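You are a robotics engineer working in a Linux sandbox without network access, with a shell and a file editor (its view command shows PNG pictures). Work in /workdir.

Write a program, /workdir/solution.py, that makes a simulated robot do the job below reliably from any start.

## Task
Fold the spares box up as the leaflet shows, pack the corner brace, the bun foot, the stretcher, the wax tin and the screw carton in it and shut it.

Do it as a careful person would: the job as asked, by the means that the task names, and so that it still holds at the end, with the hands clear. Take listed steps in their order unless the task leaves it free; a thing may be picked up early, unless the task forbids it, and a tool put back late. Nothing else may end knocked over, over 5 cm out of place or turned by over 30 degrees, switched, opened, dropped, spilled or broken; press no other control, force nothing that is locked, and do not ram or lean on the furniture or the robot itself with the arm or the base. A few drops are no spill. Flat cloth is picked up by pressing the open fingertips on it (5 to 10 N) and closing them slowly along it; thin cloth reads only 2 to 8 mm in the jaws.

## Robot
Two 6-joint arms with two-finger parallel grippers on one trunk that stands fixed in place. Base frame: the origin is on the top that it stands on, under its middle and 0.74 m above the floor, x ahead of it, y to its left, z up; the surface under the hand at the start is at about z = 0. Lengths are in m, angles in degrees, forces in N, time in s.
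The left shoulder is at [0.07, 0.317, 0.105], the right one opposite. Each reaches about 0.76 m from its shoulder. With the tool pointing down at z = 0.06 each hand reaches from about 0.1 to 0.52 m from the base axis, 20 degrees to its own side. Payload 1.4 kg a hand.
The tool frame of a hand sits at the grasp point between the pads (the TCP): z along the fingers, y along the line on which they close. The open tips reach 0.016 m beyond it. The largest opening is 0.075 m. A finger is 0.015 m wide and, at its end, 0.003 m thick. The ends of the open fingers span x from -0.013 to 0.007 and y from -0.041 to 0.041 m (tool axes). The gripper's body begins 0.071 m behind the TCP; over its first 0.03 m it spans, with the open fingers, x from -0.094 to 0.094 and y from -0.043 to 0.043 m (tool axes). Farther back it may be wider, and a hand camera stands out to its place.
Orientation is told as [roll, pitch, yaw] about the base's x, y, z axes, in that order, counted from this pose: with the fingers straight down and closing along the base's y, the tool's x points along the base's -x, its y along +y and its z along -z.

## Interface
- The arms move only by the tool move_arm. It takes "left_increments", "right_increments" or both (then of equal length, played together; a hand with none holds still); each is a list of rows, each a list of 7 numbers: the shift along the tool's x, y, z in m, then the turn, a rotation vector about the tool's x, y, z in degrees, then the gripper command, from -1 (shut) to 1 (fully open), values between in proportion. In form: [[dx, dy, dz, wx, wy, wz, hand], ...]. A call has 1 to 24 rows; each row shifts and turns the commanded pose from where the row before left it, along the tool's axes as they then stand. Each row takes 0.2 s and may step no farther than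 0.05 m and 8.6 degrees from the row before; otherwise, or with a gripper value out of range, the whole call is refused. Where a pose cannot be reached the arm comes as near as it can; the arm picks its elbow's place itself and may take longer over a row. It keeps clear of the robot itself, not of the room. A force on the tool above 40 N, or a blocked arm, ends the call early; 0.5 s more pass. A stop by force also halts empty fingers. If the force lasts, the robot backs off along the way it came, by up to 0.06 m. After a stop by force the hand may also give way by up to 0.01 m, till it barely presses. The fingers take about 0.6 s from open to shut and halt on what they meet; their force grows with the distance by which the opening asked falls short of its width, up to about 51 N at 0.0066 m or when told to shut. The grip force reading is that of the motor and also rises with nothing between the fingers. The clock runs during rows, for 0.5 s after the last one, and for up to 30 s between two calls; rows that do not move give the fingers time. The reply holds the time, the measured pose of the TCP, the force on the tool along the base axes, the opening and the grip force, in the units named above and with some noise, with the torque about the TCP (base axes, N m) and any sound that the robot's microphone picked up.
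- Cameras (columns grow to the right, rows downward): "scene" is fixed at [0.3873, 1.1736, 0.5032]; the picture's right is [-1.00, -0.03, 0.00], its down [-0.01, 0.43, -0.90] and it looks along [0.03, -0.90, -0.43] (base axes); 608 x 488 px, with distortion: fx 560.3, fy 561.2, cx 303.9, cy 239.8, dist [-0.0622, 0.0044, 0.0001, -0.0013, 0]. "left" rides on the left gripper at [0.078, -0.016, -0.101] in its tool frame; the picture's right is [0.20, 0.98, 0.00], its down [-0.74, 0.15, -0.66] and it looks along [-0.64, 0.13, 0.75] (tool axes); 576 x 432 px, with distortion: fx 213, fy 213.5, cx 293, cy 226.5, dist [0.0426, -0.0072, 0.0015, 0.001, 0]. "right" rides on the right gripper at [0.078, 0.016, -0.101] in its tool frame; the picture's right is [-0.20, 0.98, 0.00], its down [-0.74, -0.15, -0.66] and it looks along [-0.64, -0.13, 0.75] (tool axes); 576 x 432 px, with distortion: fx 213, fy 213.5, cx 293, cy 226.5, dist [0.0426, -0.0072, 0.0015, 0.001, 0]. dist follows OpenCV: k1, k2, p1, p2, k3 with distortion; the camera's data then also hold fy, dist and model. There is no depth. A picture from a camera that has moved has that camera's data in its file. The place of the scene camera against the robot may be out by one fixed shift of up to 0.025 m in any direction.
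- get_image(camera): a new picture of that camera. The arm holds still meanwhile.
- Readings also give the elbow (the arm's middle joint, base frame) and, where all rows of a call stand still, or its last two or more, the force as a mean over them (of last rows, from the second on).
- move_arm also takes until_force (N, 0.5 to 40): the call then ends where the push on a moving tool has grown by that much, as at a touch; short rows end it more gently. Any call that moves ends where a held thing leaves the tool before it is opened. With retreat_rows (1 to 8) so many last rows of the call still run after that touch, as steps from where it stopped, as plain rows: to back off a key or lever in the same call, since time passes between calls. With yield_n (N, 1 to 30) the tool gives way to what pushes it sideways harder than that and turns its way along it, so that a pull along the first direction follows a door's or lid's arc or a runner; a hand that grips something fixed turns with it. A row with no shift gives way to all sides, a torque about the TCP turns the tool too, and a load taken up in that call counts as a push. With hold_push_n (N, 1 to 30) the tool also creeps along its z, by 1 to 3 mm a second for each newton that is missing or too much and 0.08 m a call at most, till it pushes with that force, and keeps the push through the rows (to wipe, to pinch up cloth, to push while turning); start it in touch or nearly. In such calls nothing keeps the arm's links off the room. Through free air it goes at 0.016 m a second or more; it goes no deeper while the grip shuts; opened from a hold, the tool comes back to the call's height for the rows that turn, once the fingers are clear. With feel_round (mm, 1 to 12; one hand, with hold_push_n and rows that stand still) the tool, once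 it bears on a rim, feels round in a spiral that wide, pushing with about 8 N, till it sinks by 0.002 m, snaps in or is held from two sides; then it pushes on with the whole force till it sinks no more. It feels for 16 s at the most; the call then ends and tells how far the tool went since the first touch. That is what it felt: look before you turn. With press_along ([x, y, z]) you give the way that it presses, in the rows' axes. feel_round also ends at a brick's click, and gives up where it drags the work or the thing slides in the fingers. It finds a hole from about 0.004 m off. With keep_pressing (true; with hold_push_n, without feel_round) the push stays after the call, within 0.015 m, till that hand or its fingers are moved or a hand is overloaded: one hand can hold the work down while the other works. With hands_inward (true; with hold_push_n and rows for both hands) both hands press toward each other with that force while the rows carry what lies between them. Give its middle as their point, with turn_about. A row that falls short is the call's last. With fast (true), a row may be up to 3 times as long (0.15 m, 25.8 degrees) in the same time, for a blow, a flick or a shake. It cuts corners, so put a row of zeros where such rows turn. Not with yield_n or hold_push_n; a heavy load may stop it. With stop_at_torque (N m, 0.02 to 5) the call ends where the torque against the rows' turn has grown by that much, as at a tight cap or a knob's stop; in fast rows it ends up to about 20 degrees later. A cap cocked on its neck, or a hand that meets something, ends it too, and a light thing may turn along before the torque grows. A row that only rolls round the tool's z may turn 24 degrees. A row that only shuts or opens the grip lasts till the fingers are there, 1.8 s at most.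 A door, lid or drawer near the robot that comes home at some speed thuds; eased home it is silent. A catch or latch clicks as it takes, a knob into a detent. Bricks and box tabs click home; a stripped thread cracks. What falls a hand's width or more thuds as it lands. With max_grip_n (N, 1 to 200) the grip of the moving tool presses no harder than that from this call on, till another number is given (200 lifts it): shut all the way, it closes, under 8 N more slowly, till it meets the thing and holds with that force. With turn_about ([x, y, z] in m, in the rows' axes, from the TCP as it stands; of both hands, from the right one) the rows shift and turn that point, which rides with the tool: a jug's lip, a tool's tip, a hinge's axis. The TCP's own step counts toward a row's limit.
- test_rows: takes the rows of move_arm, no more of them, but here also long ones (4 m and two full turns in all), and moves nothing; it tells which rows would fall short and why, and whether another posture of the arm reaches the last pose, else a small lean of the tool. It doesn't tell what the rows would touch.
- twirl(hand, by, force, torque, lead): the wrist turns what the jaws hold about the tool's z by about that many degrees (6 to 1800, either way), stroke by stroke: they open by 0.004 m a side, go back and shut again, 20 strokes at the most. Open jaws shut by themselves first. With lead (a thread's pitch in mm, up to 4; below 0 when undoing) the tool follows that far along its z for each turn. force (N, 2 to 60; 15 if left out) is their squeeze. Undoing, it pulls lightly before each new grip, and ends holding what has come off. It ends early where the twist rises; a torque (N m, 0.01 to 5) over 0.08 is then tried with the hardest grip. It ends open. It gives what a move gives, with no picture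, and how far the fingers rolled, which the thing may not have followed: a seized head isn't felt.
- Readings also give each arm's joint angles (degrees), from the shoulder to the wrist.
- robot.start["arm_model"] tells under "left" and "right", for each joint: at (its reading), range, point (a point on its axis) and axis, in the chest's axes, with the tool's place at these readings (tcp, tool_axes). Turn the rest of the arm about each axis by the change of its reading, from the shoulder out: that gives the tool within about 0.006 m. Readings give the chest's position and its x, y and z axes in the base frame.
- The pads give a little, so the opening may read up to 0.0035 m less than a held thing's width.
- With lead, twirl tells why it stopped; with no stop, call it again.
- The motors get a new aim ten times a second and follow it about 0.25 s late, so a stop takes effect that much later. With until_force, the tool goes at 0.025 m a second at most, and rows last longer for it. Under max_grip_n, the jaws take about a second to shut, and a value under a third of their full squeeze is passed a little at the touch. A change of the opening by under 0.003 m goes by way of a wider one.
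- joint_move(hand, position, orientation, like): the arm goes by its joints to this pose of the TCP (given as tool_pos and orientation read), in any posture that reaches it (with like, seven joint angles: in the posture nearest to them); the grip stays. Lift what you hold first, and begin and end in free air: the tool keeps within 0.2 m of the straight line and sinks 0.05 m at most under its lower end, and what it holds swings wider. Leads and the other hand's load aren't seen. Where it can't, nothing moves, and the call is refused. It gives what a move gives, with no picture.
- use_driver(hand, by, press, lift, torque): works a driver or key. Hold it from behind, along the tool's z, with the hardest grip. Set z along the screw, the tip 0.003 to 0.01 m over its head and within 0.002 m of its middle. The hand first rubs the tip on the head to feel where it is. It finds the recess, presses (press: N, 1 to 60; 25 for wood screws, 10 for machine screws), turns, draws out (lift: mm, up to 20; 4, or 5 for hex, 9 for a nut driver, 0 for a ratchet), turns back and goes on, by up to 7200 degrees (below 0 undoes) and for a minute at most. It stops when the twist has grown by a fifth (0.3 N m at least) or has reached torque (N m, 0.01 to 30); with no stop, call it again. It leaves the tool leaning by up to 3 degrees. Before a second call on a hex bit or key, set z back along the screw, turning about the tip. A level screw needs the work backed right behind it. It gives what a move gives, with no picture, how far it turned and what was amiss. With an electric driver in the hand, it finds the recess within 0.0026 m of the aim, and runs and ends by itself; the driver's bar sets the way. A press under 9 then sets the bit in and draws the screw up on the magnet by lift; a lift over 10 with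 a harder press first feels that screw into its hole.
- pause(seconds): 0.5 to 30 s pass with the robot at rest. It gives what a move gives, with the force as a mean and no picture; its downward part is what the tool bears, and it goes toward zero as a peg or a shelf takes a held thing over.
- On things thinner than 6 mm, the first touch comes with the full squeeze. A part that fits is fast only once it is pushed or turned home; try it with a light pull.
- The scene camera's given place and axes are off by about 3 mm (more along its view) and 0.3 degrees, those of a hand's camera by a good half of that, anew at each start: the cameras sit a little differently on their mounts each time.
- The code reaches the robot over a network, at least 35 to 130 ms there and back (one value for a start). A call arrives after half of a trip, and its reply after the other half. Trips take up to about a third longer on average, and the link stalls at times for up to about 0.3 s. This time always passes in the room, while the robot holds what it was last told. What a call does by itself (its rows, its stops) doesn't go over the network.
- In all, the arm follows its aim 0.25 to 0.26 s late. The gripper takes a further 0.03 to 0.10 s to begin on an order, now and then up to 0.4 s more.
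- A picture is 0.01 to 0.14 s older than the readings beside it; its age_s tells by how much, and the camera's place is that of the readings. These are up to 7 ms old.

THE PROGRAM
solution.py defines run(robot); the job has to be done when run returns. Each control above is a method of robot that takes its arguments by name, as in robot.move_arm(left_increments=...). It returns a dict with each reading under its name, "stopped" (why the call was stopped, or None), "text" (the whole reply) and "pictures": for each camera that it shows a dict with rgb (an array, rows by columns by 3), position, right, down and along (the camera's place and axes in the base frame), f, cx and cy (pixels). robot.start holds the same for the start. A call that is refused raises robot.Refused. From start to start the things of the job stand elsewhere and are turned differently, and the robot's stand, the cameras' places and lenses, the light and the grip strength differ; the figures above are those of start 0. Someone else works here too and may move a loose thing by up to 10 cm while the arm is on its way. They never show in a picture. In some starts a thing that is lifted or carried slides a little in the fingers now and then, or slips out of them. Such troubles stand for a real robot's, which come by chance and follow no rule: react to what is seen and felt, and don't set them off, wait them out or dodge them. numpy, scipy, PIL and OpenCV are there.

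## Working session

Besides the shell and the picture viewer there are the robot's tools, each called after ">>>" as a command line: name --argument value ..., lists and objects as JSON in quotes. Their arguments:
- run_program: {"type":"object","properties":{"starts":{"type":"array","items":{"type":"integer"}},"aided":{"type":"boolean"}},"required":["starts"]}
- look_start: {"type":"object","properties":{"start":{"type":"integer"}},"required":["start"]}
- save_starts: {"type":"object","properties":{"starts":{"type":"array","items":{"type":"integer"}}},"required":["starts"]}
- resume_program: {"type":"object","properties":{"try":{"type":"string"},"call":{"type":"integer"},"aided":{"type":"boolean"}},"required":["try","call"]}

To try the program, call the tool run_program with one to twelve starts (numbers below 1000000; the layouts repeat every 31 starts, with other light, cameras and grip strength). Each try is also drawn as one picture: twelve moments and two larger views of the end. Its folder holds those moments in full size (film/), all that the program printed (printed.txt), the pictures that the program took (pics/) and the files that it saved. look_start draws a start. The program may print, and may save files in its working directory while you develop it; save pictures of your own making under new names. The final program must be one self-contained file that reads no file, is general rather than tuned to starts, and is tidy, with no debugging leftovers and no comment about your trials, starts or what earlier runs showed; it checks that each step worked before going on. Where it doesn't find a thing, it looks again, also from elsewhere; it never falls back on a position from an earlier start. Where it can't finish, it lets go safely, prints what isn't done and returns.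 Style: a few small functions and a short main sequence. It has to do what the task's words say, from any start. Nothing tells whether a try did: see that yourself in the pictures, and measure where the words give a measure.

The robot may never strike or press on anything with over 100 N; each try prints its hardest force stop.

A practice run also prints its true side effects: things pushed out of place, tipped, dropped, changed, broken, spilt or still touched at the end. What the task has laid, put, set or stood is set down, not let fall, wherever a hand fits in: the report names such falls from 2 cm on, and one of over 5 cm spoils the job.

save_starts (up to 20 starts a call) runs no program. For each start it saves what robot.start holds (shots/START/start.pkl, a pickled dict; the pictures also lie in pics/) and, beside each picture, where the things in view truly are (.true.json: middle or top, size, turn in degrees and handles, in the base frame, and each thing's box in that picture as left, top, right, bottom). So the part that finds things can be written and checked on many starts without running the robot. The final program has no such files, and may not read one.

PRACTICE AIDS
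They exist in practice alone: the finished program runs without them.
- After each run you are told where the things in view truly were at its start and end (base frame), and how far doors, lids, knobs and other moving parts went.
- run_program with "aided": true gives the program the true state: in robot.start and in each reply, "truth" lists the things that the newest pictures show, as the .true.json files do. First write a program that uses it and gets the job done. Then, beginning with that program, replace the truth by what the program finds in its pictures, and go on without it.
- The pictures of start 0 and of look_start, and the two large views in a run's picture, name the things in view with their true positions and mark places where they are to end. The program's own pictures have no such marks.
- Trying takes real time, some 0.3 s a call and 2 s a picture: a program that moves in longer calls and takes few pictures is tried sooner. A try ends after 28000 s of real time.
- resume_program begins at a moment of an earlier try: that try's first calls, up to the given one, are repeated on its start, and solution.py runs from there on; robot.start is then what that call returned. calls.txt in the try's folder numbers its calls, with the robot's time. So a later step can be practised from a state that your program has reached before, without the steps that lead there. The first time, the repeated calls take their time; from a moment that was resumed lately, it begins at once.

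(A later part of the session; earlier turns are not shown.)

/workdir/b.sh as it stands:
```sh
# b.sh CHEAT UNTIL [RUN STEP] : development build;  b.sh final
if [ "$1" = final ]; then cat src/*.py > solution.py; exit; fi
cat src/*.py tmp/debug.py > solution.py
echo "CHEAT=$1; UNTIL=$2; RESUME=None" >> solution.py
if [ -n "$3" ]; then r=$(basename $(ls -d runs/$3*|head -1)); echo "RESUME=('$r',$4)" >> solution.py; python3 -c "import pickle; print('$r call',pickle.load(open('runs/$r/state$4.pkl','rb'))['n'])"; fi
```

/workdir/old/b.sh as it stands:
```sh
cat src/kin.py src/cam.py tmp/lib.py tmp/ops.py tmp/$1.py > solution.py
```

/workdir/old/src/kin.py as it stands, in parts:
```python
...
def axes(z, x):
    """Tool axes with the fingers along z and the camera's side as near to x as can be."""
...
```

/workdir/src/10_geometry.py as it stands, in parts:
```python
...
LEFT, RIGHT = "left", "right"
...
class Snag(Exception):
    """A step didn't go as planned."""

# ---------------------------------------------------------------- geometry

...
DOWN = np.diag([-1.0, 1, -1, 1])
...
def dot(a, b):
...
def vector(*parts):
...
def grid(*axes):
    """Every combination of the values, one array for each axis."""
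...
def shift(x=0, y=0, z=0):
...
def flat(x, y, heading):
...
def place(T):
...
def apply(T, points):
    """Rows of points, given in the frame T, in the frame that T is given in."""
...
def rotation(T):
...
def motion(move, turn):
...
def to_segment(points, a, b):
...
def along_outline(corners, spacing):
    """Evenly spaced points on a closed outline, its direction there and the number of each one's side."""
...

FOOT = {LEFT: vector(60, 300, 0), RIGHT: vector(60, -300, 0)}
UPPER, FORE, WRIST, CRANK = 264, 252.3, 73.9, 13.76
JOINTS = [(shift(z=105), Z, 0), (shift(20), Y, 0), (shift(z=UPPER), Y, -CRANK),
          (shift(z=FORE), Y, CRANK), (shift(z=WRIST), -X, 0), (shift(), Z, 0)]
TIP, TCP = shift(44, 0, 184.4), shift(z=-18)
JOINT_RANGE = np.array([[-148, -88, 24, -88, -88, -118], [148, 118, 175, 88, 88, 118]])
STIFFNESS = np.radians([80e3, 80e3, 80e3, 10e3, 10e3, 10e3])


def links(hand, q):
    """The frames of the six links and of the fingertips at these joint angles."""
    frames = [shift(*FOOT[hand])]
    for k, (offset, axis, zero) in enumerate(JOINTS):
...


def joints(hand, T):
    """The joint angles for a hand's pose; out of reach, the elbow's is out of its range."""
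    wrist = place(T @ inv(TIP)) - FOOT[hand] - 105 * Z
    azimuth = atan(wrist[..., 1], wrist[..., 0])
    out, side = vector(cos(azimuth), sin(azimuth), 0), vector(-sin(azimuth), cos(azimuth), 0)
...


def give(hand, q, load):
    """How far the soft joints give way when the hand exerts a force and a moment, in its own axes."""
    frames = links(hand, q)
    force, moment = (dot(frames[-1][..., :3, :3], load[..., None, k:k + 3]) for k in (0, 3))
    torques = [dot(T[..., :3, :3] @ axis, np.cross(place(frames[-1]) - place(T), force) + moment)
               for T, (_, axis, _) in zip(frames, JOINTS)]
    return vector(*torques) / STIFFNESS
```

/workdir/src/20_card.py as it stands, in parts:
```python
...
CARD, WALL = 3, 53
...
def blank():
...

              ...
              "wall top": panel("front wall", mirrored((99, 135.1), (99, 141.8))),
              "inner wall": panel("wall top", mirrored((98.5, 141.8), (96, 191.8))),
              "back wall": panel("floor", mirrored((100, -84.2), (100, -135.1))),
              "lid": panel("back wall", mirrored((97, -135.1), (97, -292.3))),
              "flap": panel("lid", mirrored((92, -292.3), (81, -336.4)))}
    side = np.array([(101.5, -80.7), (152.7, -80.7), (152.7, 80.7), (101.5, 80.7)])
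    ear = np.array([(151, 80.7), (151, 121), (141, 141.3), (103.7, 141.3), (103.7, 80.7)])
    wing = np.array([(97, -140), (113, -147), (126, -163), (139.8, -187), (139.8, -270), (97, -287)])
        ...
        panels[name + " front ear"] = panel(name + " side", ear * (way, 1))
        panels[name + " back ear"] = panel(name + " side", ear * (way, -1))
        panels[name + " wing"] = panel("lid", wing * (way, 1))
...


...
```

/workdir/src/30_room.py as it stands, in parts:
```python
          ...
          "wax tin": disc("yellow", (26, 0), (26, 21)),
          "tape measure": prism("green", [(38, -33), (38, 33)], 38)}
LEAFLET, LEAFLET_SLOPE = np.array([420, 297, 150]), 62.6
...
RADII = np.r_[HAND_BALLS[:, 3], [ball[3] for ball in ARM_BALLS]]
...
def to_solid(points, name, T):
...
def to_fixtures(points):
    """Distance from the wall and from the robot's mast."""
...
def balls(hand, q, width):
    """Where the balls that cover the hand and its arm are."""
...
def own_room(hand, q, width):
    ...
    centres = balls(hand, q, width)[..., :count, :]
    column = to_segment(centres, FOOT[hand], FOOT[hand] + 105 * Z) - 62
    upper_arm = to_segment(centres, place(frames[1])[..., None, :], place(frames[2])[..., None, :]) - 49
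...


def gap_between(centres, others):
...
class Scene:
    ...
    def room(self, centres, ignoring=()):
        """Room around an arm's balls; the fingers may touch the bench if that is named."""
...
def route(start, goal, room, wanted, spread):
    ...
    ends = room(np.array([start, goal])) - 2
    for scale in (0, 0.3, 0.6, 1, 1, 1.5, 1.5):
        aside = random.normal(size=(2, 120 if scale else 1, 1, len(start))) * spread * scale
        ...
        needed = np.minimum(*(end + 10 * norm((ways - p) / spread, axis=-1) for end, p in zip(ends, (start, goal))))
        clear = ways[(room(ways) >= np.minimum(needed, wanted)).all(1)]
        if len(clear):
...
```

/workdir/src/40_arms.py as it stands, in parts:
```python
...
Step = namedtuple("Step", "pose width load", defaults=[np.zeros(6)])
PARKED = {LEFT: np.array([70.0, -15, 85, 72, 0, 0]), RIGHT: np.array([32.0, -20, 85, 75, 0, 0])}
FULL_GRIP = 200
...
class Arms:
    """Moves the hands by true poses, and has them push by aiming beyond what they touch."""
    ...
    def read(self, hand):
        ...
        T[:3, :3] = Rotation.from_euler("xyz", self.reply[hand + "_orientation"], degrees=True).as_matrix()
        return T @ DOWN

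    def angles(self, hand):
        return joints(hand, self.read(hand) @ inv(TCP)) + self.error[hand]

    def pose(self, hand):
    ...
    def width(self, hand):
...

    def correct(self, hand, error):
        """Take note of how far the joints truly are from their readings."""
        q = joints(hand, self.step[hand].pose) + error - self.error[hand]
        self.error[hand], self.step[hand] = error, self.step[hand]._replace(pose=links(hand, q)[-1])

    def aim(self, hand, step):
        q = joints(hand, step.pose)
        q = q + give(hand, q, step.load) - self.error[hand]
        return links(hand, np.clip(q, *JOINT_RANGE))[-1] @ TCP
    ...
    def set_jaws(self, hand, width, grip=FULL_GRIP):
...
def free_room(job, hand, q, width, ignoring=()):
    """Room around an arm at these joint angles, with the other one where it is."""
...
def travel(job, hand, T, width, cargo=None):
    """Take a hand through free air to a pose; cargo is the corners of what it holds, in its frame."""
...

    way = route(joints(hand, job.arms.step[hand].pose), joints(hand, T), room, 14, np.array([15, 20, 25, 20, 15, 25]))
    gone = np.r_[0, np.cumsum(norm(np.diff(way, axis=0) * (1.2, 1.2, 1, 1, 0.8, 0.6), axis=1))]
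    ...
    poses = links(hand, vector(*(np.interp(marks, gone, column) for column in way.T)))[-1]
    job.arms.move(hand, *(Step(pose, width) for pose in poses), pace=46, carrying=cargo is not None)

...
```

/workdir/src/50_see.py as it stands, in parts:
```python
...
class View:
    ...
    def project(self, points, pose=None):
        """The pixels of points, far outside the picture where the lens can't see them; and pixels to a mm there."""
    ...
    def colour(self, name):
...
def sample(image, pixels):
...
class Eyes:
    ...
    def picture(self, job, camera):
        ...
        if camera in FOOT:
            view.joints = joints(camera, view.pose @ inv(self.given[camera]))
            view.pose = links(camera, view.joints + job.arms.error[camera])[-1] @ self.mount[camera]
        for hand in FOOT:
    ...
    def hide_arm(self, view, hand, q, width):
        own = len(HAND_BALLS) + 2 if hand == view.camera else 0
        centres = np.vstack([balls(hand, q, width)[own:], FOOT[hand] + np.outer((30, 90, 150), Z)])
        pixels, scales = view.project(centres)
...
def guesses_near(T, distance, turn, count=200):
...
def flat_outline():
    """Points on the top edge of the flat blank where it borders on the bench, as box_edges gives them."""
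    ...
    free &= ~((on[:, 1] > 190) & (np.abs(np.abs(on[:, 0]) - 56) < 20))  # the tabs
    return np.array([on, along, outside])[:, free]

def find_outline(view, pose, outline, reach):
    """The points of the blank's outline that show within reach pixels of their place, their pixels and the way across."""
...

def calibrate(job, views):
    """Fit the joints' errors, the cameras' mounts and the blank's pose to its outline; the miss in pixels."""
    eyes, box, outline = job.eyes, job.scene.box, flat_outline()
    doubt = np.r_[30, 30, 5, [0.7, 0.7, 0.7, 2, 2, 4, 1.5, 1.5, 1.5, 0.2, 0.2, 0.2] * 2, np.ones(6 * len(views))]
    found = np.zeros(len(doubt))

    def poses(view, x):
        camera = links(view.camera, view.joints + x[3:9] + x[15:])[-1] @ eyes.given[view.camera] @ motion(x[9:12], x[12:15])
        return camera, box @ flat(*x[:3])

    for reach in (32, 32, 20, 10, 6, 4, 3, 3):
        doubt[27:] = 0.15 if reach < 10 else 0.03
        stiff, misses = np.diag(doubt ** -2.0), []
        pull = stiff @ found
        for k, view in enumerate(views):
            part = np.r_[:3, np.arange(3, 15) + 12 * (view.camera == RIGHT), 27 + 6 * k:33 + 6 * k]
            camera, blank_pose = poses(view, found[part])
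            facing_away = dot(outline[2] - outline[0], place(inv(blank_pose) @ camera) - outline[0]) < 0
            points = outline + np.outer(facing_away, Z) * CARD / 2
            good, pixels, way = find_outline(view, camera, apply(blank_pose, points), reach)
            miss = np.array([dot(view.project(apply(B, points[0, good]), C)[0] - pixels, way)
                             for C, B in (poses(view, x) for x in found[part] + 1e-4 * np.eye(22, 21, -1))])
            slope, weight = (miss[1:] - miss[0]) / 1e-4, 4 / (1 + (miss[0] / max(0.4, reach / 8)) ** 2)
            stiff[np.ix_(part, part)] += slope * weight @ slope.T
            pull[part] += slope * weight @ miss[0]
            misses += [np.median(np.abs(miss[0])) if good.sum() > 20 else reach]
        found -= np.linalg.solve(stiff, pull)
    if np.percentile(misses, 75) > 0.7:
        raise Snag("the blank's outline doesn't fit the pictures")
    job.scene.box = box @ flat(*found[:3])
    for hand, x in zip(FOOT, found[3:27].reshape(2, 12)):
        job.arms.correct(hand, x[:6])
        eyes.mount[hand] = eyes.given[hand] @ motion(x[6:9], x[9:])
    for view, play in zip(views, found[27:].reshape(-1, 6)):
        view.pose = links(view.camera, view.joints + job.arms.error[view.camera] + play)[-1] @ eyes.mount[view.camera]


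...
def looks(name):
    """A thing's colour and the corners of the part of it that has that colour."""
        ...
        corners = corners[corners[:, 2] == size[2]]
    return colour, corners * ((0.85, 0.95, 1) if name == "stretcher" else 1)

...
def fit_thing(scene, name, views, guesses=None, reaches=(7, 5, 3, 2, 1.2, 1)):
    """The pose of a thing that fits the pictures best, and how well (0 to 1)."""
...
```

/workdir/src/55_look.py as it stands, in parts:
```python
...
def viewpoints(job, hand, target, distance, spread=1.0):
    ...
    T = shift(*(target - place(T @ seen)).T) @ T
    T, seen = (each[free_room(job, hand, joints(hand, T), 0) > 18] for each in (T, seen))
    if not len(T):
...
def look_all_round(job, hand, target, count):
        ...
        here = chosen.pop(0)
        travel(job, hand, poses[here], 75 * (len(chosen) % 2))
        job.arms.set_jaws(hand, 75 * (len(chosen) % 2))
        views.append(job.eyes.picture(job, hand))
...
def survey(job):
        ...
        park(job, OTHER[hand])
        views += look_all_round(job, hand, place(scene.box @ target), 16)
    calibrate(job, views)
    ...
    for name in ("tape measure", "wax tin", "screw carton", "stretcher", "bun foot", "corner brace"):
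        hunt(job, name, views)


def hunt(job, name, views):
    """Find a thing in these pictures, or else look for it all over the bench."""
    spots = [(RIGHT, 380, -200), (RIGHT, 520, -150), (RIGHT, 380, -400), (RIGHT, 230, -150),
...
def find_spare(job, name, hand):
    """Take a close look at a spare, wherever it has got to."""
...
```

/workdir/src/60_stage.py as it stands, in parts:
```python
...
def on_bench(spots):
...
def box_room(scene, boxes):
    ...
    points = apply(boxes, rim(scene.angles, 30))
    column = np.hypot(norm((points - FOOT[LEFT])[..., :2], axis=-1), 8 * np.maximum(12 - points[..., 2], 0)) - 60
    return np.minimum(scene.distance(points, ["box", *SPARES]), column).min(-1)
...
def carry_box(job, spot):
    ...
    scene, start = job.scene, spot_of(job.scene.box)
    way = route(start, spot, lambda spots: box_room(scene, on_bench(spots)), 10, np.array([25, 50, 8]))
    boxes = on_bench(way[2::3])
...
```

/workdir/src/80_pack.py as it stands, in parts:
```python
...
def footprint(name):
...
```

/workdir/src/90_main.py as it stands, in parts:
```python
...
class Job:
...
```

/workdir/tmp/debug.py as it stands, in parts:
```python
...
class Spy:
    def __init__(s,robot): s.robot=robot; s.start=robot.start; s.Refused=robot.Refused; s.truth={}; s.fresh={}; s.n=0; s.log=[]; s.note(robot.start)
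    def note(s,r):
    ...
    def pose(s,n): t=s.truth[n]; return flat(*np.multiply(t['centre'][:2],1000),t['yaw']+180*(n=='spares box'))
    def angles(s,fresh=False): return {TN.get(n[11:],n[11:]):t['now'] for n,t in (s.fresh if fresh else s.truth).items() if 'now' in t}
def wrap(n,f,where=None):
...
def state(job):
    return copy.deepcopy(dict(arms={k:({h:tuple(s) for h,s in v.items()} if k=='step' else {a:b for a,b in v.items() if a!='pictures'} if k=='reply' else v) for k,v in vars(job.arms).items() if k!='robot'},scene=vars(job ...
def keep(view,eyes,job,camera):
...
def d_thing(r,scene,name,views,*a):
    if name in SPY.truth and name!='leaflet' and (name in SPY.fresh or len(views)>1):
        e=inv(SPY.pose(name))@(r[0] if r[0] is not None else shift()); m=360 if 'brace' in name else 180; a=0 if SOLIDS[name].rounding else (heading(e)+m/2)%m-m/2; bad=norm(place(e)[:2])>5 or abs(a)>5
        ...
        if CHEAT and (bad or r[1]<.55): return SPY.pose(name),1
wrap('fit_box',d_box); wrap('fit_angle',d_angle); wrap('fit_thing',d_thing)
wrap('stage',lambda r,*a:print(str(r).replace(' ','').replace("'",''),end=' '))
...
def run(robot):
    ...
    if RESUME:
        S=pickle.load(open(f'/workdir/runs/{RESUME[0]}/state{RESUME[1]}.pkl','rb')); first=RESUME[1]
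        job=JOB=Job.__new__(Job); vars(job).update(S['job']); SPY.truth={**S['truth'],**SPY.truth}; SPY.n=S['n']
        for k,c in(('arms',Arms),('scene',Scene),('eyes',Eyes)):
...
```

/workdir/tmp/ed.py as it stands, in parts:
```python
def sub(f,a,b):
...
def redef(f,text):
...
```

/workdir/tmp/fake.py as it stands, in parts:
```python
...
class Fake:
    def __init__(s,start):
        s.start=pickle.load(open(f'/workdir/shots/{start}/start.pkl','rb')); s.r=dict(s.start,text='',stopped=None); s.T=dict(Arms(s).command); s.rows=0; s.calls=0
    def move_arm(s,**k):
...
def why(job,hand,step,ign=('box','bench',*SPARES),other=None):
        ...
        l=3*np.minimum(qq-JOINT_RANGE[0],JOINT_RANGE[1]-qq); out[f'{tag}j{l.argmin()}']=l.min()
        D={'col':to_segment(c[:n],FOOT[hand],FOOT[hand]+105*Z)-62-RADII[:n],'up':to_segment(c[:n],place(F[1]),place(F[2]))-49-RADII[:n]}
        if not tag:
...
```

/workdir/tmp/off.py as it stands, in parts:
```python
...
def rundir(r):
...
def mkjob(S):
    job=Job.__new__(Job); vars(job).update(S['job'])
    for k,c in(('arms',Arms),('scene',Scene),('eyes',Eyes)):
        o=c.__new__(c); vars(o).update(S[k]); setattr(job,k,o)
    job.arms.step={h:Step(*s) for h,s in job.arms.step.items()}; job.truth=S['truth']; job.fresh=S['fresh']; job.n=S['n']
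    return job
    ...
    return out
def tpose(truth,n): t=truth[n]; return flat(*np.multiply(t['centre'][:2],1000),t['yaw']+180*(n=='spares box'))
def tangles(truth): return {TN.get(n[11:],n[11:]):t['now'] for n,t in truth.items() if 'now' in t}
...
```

```bash
cd /workdir && cat > tmp/c1.py <<'E'
exec(open('/workdir/tmp/off.py').read())
for r in ['74.5','74.7','74.3']:
    L,err=pickle.load(open(rundir(r)+'/log.pkl','rb')); a=Arms.__new__(Arms); D=[]
    for n,st,step,rep,hs in L:
        a.reply=rep; h=hs[0]; T=a.read(h)@inv(TCP)
        if 'set_jaws' in st: D.append(np.r_[place(T)-place(step[h][0]),joints(h,T)-joints(h,step[h][0])])
        if r=='74.5' and 69<n<76: print(n,st[-1],joints(h,T),place(T),rep[h+'_elbow'])
    print(np.mean(D,0),np.std(D,0))
j=loadstate('74.5',1); print(xyh(j.scene.places['leaflet']),xyh(tpose(j.truth,'leaflet')@shift(0,-96)))
V=loadviews('74.5',lambda n,s:68<n<78); print(xyh(V[0].job.scene.places['leaflet']))
sheet([draw(v) for v in V])
E
python3 tmp/c1.py; sed -n 70,76p runs/074_start5/calls.txt | cut -c1-200; ls runs/074_start5/film
```

```text
70 set_jaws [ 90.57  22.51  82.05  51.71 -25.76  91.01] [ 95.76 178.7  108.46] [0.059, -0.1789, 0.349]
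72 travel [77.52 36.05 55.68 63.71 -8.7   2.4 ] [191.06 171.53 119.52] [0.098, -0.1289, 0.319]
73 set_jaws [77.51 35.92 55.87 63.57 -8.74  2.49] [191.17 171.45 119.73] [0.098, -0.1289, 0.319]
75 travel [ 75.4   27.1   50.33  81.09   7.98 -60.96] [183.63 124.94 200.41] [0.095, -0.164, 0.3399]
[-0.14 -0.26 -0.56 -0.14 -0.03  0.17 -0.15  0.06 -0.08] [0.9  0.93 1.49 0.43 0.33 0.39 0.31 0.3  0.46]
[ 0.1  -0.45 -0.29 -0.09 -0.01  0.06  0.01 -0.04 -0.1 ] [0.9  1.02 1.36 0.3  0.27 0.35 0.3  0.23 0.37]
[-0.15 -0.48 -0.34 -0.04 -0.06  0.16 -0.11  0.   -0.11] [0.71 0.73 1.2  0.25 0.28 0.33 0.24 0.29 0.34]
70 99.3 s move_arm
71 99.3 s get_image
72 103.0 s move_arm
73 103.7 s move_arm
74 103.8 s get_image
75 106.7 s move_arm
76 107.4 s move_arm
00_0s.png
01_6s.png
02_21s.png
03_29s.png
04_43s.png
05_58s.png
06_78s.png
07_92s.png
08_104s.png
09_110s.png
10_125s.png
11_138s.pngTraceback (most recent call last):
  File "/workdir/tmp/c1.py", line 9, in <module>
    j=loadstate('74.5',1); print(xyh(j.scene.places['leaflet']),xyh(tpose(j.truth,'leaflet')@shift(0,-96)))
                                                                    ~~~~~^^^^^^^^^^^^^^^^^^^
  File "<string>", line 29, in tpose
KeyError: 'leaflet'
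```

```bash
cd /workdir && cat > tmp/c1.py <<'E'
exec(open('/workdir/tmp/off.py').read())
V=loadviews('74.5',lambda n,s:68<n<76); j=V[0].job; print(xyh(j.scene.places['leaflet']),pickle.load(open('tmp/layouts.pkl','rb'))[5]['leaflet']['centre'])
qa,qb=[v.job.arms.angles(RIGHT) for v in V]
for t in np.linspace(0,1,5):
    q=qa+(qb-qa)*t; c=balls(RIGHT,q,75); o=balls(LEFT,j.arms.angles(LEFT),0)
    d=to_fixtures(c)-RADII; print(d.min(),d.argmin(),c[d.argmin()],gap_between(c,o),(to_solid(c,'leaflet',j.scene.places['leaflet'])-RADII).min())
im=cv2.imread('runs/074_start5/film/08_104s.png'); print(im.shape)
v=loadviews('74.5',lambda n,s:n<2)[0]
P=np.vstack([np.linspace(50*Z,vector(-50,0,500),40)+X*k for k in(-28,28)])
sheet([im,draw(v,[P],k=2)],2,w=860)
E
python3 tmp/c1.py
```

```text
[ 514.7   112.85 -134.88] [np.float64(0.582992571382726), np.float64(0.05004671211110107), 0.133]
28.619104867499388 24 [ 56.9   11.26 361.22] 26.60967856807983 319.21122649599204
49.226914913612376 24 [ 75.25  24.02 365.47] 17.396752195405952 306.8523167165595
63.97991206394373 25 [ 88.58 -26.17 377.93] 17.68270510108772 293.3809230181354
71.74058673666961 21 [ 72.47  82.43 184.21] 27.336822171070423 276.5354974060326
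91.2319336583383 27 [  97.52 -130.58  349.19] 44.499059690320166 264.4189986914144
(400, 640, 3)
```

View /workdir/tmp/a.png

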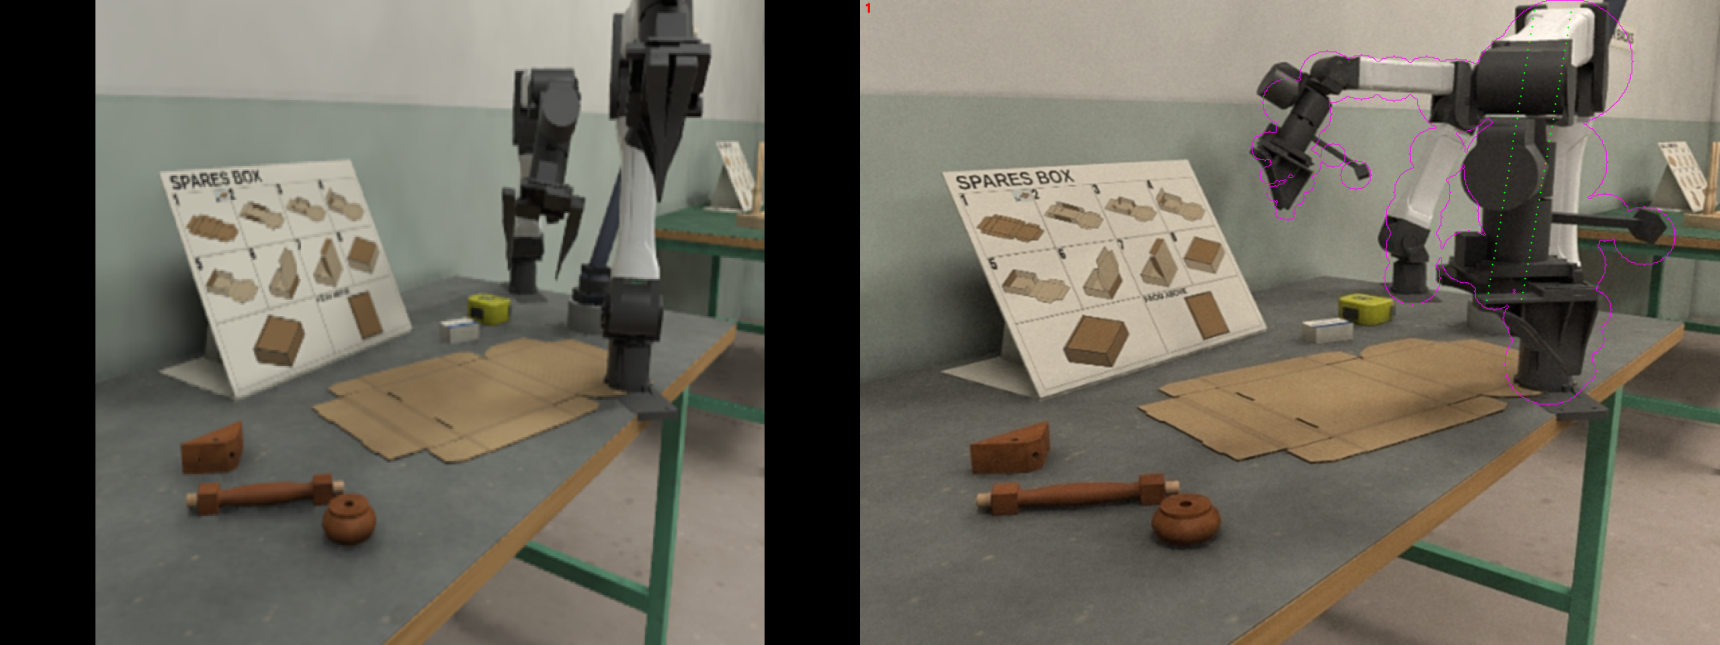

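```bash
cd /workdir && python3 - <<'E'
exec(open('tmp/ed.py').read())
sub('geometry','''RIGHT: vector(60, -300, 0)}
''','''RIGHT: vector(60, -300, 0)}
STAND = {hand: shift(*foot) for hand, foot in FOOT.items()}  # refined from pictures
''')
sub('geometry','''10e3, 10e3, 10e3])
''','''10e3, 10e3, 10e3])
WEIGHTS = [(1, 132, 14.4), (2, 126, 9.6), (3, 37, 4.6), (4, 0, 3.9), (5, 80, 6.9)]  # link, place along it, weight
FLEX, BACKLASH = np.array([0, 3, 3, 23, 23, 0]) * 1e-5, 0.15
''')
sub('geometry','frames = [shift(*FOOT[hand])]','frames = [STAND[hand]]')
sub('geometry','''    wrist = place(T @ inv(TIP)) - FOOT[hand] - 105 * Z
''','''    T = inv(STAND[hand]) @ T
    wrist = place(T @ inv(TIP)) - 105 * Z
''')
redef('geometry','''def give(hand, q, load):
    """How far the soft joints give way when the hand exerts a force and a moment, in its own axes."""
    frames = links(hand, q)
    force, moment = (dot(frames[-1][..., :3, :3], load[..., None, k:k + 3]) for k in (0, 3))
    return torques(frames, force, place(frames[-1]), moment) / STIFFNESS


def sag(hand, q):
    """How far the joints hang under the arm's weight without their readings showing it."""
    frames = links(hand, q)
    load = sum(torques(frames, -weight * Z, place(frames[link] @ shift(z=z))) * (np.arange(6) <= link) for link, z, weight in WEIGHTS)
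    return load * FLEX + BACKLASH * np.tanh(load / 100)


def torques(frames, force, point, moment=0):
    return vector(*(dot(T[..., :3, :3] @ axis, np.cross(point - place(T), force) + moment) for T, (_, axis, _) in zip(frames, JOINTS)))
''')
sub('room','to_segment(centres, FOOT[hand], FOOT[hand] + 105 * Z) - 62','to_segment(centres, *apply(STAND[hand], [0 * Z, 105 * Z])) - 62')
sub('room','''    for scale in (0, 0.3, 0.6, 1, 1, 1.5, 1.5):''','''    for scale, share in ((0, 1), (0.3, 1), (0.7, 1), (1.2, 1), (0.5, 0.5), (1, 0.5), (1.5, 0.5), (1.5, 0.4)):''')
sub('room','np.minimum(needed, wanted)','np.minimum(needed, wanted * share)')
sub('arms','room, 14, np.array','room, 28, np.array')
sub('arms','LEFT: np.array([70.0, -15, 85, 72, 0, 0])','LEFT: np.array([70.0, -3, 78, 70, 0, 0])')
sub('arms','''        return T @ DOWN

    def angles(self, hand):
        return joints(hand, self.read(hand) @ inv(TCP)) + self.error[hand]
''','''        return STAND[hand] @ shift(*-FOOT[hand]) @ T @ DOWN

    def angles(self, hand):
        q = joints(hand, self.read(hand) @ inv(TCP))
        return q + sag(hand, q) + self.error[hand]
''')
sub('arms','''    def correct(self, hand, error):
        """Take note of how far the joints truly are from their readings."""
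        q = joints(hand, self.step[hand].pose) + error - self.error[hand]
''','''    def correct(self, hand, stand, error):
        """Take note of where the arm truly stands and how far its joints are from their readings."""
        q = joints(hand, self.step[hand].pose) + error - self.error[hand]
        self.command[hand], STAND[hand] = stand @ inv(STAND[hand]) @ self.command[hand], stand
''')
sub('arms','give(hand, q, step.load) - self.error[hand]','give(hand, q, step.load) - sag(hand, q) - self.error[hand]')
sub('stage','norm((points - FOOT[LEFT])[..., :2]','norm((points - place(STAND[LEFT]))[..., :2]')
sub('stage','on_bench(spots)), 10, np','on_bench(spots)), 14, np')
sub('card','(96, 191.8)','(96.2, 191.3)'); sub('card','(81, -336.4)','(81.2, -336.1)'); sub('card','139.8','140.2'); sub('card','(151, 80.7), (151, 121), (141, 141.3), (103.7, 141.3)','(150.7, 80.7), (150.7, 120.6), (140.7, 140.9), (103.7, 140.9)')
sub('card','ear * (way, -1))','np.minimum(ear, (151, 139.4)) * (way, -1))')
sub('see','''            view.joints = joints(camera, view.pose @ inv(self.given[camera]))
''','''            q = joints(camera, STAND[camera] @ shift(*-FOOT[camera]) @ view.pose @ inv(self.given[camera]))
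            view.joints = q + sag(camera, q)
''')
sub('see','FOOT[hand] + np.outer((30, 90, 150), Z)','apply(STAND[hand], np.outer((30, 90, 150), Z))')
sub('see','return np.array([on, along, outside])[:, free]','return np.array([on, along, outside])[:, free] + Z * CARD / 2')
redef('see','''def calibrate(job, views):
    """Fit the blank's pose and each arm's joint errors, camera mount and stand to the blank's outline."""
    eyes, box, outline = job.eyes, job.scene.box, flat_outline()
    of_arm = [0.5, 0.5, 0.5, 3, 2, 4, 1.5, 1.5, 1.5, 0.15, 0.15, 0.15, 12, 4, 1.5, 0.3, 0.4]
    doubt = np.r_[30, 30, 5, of_arm * 2, np.tile([0.1, 0.05, 0.05, 0.05, 0.05, 0.08], len(views))]
    found = np.zeros(len(doubt))

    def arm(hand, x):
        return motion(FOOT[hand] + x[12:15], (x[15], x[16] - 0.9, 0)), x[:6], eyes.given[hand] @ motion(x[6:9], x[9:12])

    def poses(view, x):
        stand, error, mount = arm(view.camera, x[3:20])
        return stand @ inv(STAND[view.camera]) @ links(view.camera, view.joints + error + x[20:])[-1] @ mount, box @ flat(*x[:3])

    parts = [np.r_[:3, np.arange(3, 20) + 17 * (view.camera == RIGHT), 37 + 6 * k:43 + 6 * k] for k, view in enumerate(views)]
    for reach in (60, 50, 40, 32, 25, 20, 14, 10, 6, 4, 3, 3):
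        stiff, misses = np.diag(doubt ** -2.0), []
        pull = stiff @ found
        for view, part in zip(views, parts):
            camera, blank_pose = poses(view, found[part])
            good, pixels, way = find_outline(view, camera, apply(blank_pose, outline), reach)
            miss = np.array([dot(view.project(apply(B, outline[0, good]), C)[0] - pixels, way)
                             for C, B in (poses(view, x) for x in found[part] + 1e-4 * np.eye(27, 26, -1))])
            slope, weight = (miss[1:] - miss[0]) / 1e-4, 1 / (max(0.45, reach / 8) ** 2 + miss[0] ** 2)
            stiff[np.ix_(part, part)] += slope * weight @ slope.T
            pull[part] += slope * weight @ miss[0]
            misses += [np.median(np.abs(miss[0])) if good.sum() > 20 else reach]
        found -= np.linalg.solve(stiff, pull)
    if np.percentile(misses, 80) > 0.4:
        raise Snag("the blank's outline doesn't fit the pictures")
    for view, part in zip(views, parts):
        view.pose, job.scene.box = poses(view, found[part])
    for hand, x in zip(FOOT, found[3:37].reshape(2, 17)):
        stand, error, eyes.mount[hand] = arm(hand, x)
        job.arms.correct(hand, stand, error)
''')
sub('look','''    T, seen = (each[free_room(job, hand, joints(hand, T), 0) > 18] for each in (T, seen))''','''    room = free_room(job, hand, joints(hand, T), 0)
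    T, seen = (each[room > np.clip(room.max() - 15, 18, 30)] for each in (T, seen))''')
sub('debug',"truth=SPY.truth,fresh","stand=STAND,truth=SPY.truth,fresh")
sub('debug',"first=RESUME[1]\n","first=RESUME[1]; STAND.update(S['stand'])\n")
sub('off',"    job=Job.__new__(Job);","    STAND.update(S.get('stand',{h:shift(*f) for h,f in FOOT.items()})); job=Job.__new__(Job);")
sub('fake',"s.T=dict(Arms(s).command)","s.T=dict(Arms(s).command)")
sub('fake',"to_segment(c[:n],FOOT[hand],FOOT[hand]+105*Z)","to_segment(c[:n],*apply(STAND[hand],[0*Z,105*Z]))")
E
cat > tmp/c2.py <<'E'
exec(open('/workdir/tmp/off.py').read())
import time
LAY=pickle.load(open('tmp/layouts.pkl','rb'))
for r in sys.argv[1:]:
    V=loadviews(r,lambda n,s:'look_all_round' in s and n<104); j=V[-1].job; t=time.time(); T=LAY[int(rundir(r).split('start')[1])%31]
    try: calibrate(j,V)
    except Snag as e: print(r,e); continue
    W=tpose(T,'spares box')@inv(j.scene.box); print(r,'%.0fs'%(time.time()-t),xyh(inv(tpose(T,'spares box'))@j.scene.box))
    for h in FOOT:
        d=inv(j.eyes.given[h])@j.eyes.mount[h]; print(' ',j.arms.error[h],place(d),place(W@STAND[h])-FOOT[h],rotation(STAND[h])[:2],end=' ')
        # fingertip
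        im=np.percentile([v.tones[0] for v in V if v.camera==h and v.job.arms.width(h)<2],70,axis=0); v=[v for v in V if v.camera==h][0]
        P=vector(*grid(4,np.arange(-8,8.01,.1),np.arange(-6,8.01,.1))).reshape(161,141,3); s=sample(np.float32(im),v.project(P,j.eyes.mount[h])[0]); m=s<(s.min()+s.max())/2
        print('tip y %.1f z %.1f'%(P[m][:,1].mean(),P[m][:,2].max()))
    j.scene.places['leaflet'],_=fit_thing(j.scene,"leaflet",V,guesses_near(j.scene.places["leaflet"],30,4),(16,10,6,4,3)); print('  leaf',xyh(inv(tpose(T,'leaflet')@shift(0,-96))@W@j.scene.places['leaflet']).round(),end=' ')
    for n in ("tape measure","wax tin","screw carton","stretcher","bun foot","corner brace"):
        P,s=fit_thing(j.scene,n,V); j.scene.places[n]=P; print(n[:5],xyh(inv(tpose(T,n))@W@P).round(),'%.2f'%s,end=' ')
    print()
E
export OMP_NUM_THREADS=1; python3 tmp/c2.py 73 74.3 74.5 > tmp/o1 & python3 tmp/c2.py 74.7 74.1 > tmp/o2; wait; cat tmp/o1 tmp/o2 | sed 's/  */ /g'
```

```text
73 2s [-4.19 4.1 0.17]
 [ 0.68 0.04 0.27 -1.31 -1.01 2. ] [0.71 0.74 0.82] [-0.83 -1.97 0.79] [ 0.14 -1.02] tip y 1.0 z -0.0
 [-0.69 0.53 -0.25 -0.58 3.17 4.4 ] [ 0.16 1.03 -2.75] [ 0.42 -8.05 0.03] [-0.19 -1.29] tip y -0.4 z 0.5
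 leaf [-3. 1. 1.] tape [ 4. 2. 180.] 0.54 wax t [-1. 2. -4.] 0.66 screw [ -1. 2. 179.] 0.69 stret [ -1. -1. -179.] 0.62 bun f [ 1. 2. 99.] 0.93 corne [-0. -0. 1.] 0.88 
74.3 4s [ 6.88 4.87 -0.29]
 [-0.23 0.04 0.06 -5.27 -0.48 -4.41] [-0.42 -1.06 0.84] [-19.23 4.21 3.55] [ 0.09 -0.75] tip y -0.5 z 1.3
 [-0.01 0.43 0.01 2.35 -1.52 1.55] [ 1.35 0.45 -0.15] [10.4 0.23 -1.65] [-0.25 -1.13] tip y -1.1 z 0.9
 leaf [ 32. -24. -2.] tape [ 2. -8. -2.] 0.58 wax t [ -1. -2. -61.] 0.87 screw [ 3. 1. -180.] 0.60 stret [ -0. -0. 180.] 0.54 bun f [ 1. -1. -56.] 0.95 corne [2. 2. 0.] 0.95 
74.5 5s [ 2.59 2.14 -0.27]
 [-0.09 0.33 0.41 0.47 0.39 0.67] [-1.02 0.22 -0.77] [ 6.79 -1.34 -0.08] [ 0.03 -1.21] tip y -0.0 z -0.5
 [ 0.24 -0.39 -0.34 -2.72 -1.42 0.05] [0.62 0.21 2.93] [-9.41 1.01 0.19] [-0.05 -0.39] tip y -1.4 z 0.5
 leaf [ -2. -17. 3.] tape [ 5. -4. 177.] 0.57 wax t [ -3. -0. -75.] 0.86 screw [ 0. -0. -1.] 0.77 stret [1. 2. 0.] 0.64 bun f [-2. -1. 86.] 0.90 corne [1. 1. 0.] 0.97 
74.7 4s [-10.43 -3.64 0.67]
 [-0.27 0.09 -0.32 2. 1.85 1.93] [-2.31 -1.52 2.2 ] [11.56 -0.7 -2.68] [ 0.01 -0.84] tip y -0.0 z 0.8
 [ 0.21 -0.03 0.16 0.71 0.51 6.16] [ 0.11 -0.93 2.68] [ 5.99 -3.77 -1.24] [-0.1 -1.02] tip y -0.6 z 1.8
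 leaf [ -2. -15. -1.] tape [ -2. -10. 90.] 0.60 wax t [ 2. -2. -110.] 0.82 screw [-1. 0. 0.] 0.58 stret [ -3. 2. -180.] 0.60 bun f [-2. -0. 28.] 0.94 corne [ 1. 2. -1.] 0.95 
74.1 3s [-13.34 -11.63 -0.27]
 [ 0.28 0.2 0.47 2.87 -0.76 -3.85] [ 2.65 0.27 -0.2 ] [17.43 2.11 -1.69] [-0.37 -1.11] tip y 1.0 z 1.0
 [-0.29 0.12 0.02 3.91 0.62 -6.96] [-1.03 -2.39 -0.34] [21.17 1.23 -2.06] [-0.37 -0.7 ] tip y 0.9 z 1.9
 leaf [-28. -11. 1.] tape [ 3. -7. -7.] 0.57 wax t [ 1. -2. -165.] 0.81 screw [-1. 0. 1.] 0.74 stret [ -1. -1. -179.] 0.64 bun f [ 2. -1. 61.] 0.92 corne [1. 1. 2.] 0.92 
```

```bash
cd /workdir && cat > tmp/c1.py <<'E'
exec(open('/workdir/tmp/off.py').read())
LAY=pickle.load(open('tmp/layouts.pkl','rb')); ims=[]
print({tuple(LAY[s]['leaflet']['size']) for s in range(31)})
for r in ['74.3','74.1']:
    V=loadviews(r,lambda n,s:'look_all_round' in s and n<104); j=V[-1].job; T=LAY[int(r[3:])]; calibrate(j,V); W=tpose(T,'spares box')@inv(j.scene.box)
    print(T['leaflet']['centre'],j.truth['leaflet']['centre'])
    L,s=fit_thing(j.scene,"leaflet",V,guesses_near(j.scene.places["leaflet"],30,4),(16,10,6,4,3)); P,_=fit_thing(j.scene,'tape measure',V); print(s)
    o=along_outline(looks('leaflet')[1][[0,1,3,2]],10)[0]; tl=inv(W)@tpose(j.truth,'leaflet')@shift(0,-96)
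    V.sort(key=lambda v:-sample(v.shown,v.project(apply(L,o))[0]).sum())
    ims+=[draw(v,[apply(L,o),apply(tl,o)],False) for v in V[:2]]
    v=max(V,key=lambda v:(v.colour('green')*v.shown).sum()); c=np.vstack([along_outline(footprint('tape measure'),4)[0]+Z*z for z in(0,38)]); ims.append(draw(v,[apply(P,c),apply(inv(W)@tpose(T,'tape measure'),c)],False))
sheet(ims)
E
python3 tmp/c1.py
```

```text
{(0.42, 0.193, 0.265)}
[np.float64(0.5387628120019902), np.float64(-0.0032247150362277235), 0.133] [0.494, -0.006, 0.133]
0.6644748141669761
[np.float64(0.5044105041834339), np.float64(0.035404760114689474), 0.133] [0.514, 0.064, 0.133]
0.5216040248968469
```

View /workdir/tmp/a.png

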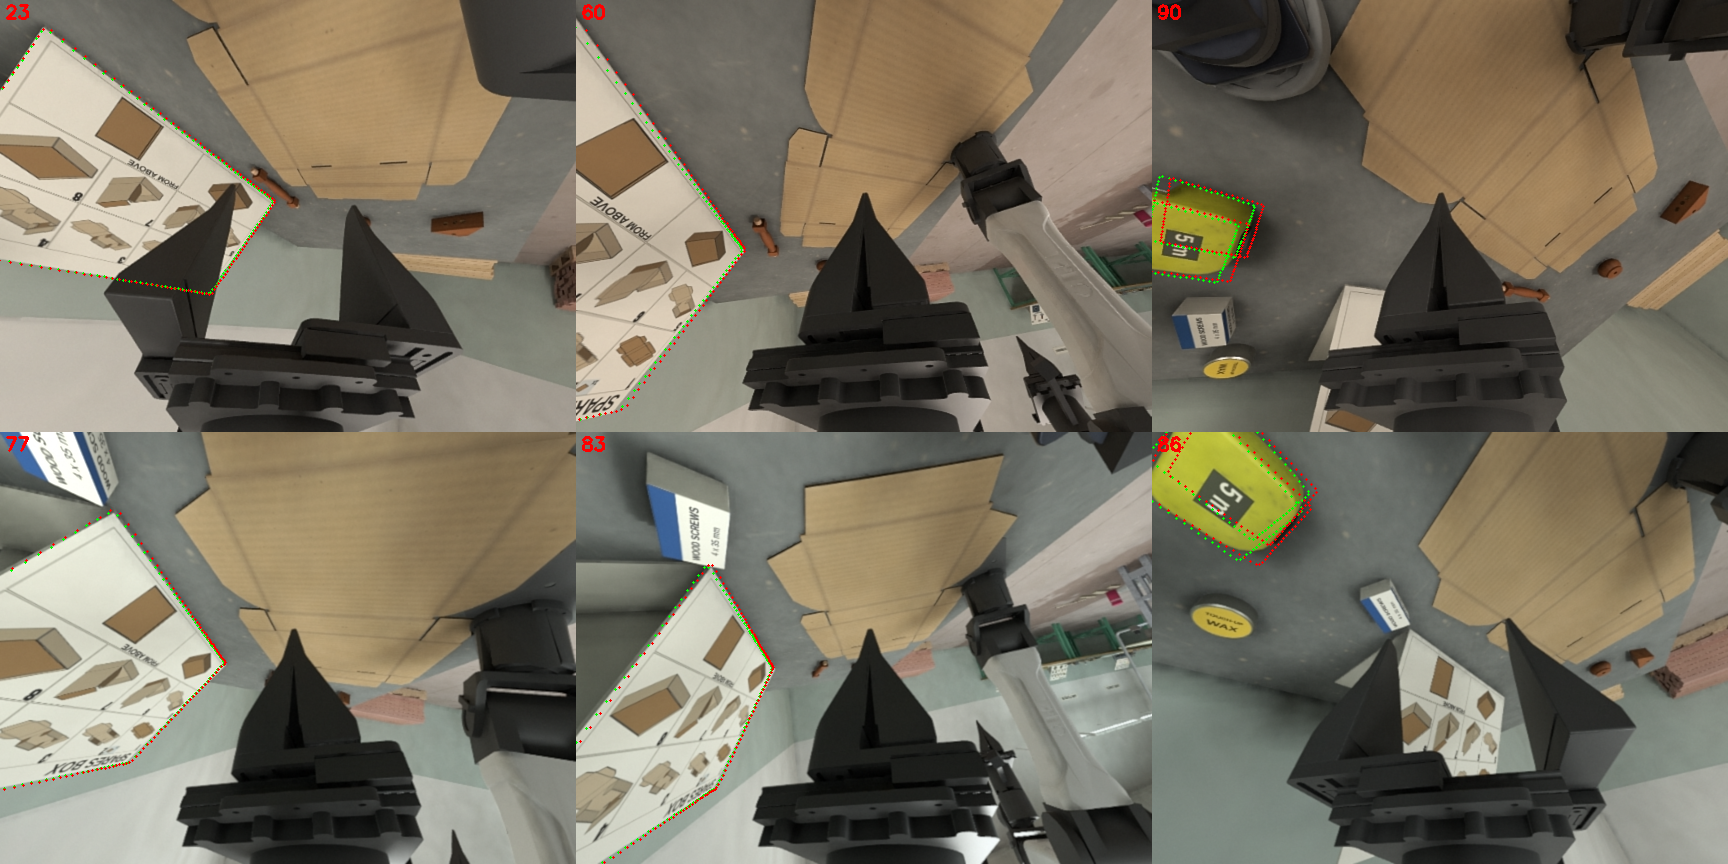

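```bash
cd /workdir && python3 - <<'E'
exec(open('tmp/ed.py').read())
sub('look','''        travel(job, hand, poses[here], 75 * (len(chosen) % 2))
        job.arms.set_jaws(hand, 75 * (len(chosen) % 2))''','''        travel(job, hand, poses[here], 0)''')
sub('look','place(scene.box @ target), 16)','place(scene.box @ target), 14)')
sub('arms','pace=46, carrying=','pace=46, hold=2, carrying=')
sub('look','''        hunt(job, name, views)


def hunt''','''        hunt(job, name, views)
    find_spare(job, "tape measure", RIGHT)


def hunt''')
sub('room','[(38, -33), (38, 33)], 38)','[(35, -35), (35, 35)], 38)')
sub('see','''    return colour, corners * ((0.85, 0.95, 1) if name == "stretcher" else 1)''','''    return colour, corners * {"stretcher": (0.85, 0.95, 1), "tape measure": (0.9, 0.9, 1)}.get(name, 1)''')
sub('debug',"return flat(*np.multiply(t['centre']","return s.W@flat(*np.multiply(t['centre']")
sub('debug',"s.log=[];","s.log=[]; s.W=shift();")
sub('debug',"stand=STAND,","stand=STAND,W=SPY.W,")
sub('debug',"STAND.update(S['stand'])","STAND.update(S['stand']); SPY.W=S['W']")
sub('debug',"wrap('fit_box',d_box);","wrap('calibrate',lambda r,j,v:setattr(SPY,'W',j.scene.box@inv(SPY.pose('spares box'))@SPY.W)); wrap('fit_box',d_box);")
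sub('debug',"name!='leaflet' and","name not in('leaflet','tape measure') and")
sub('off',"job.n=S['n']","job.n=S['n']; job.W=S.get('W',shift())")
E
sh b.sh 1 9
```

```text
(no output)
```

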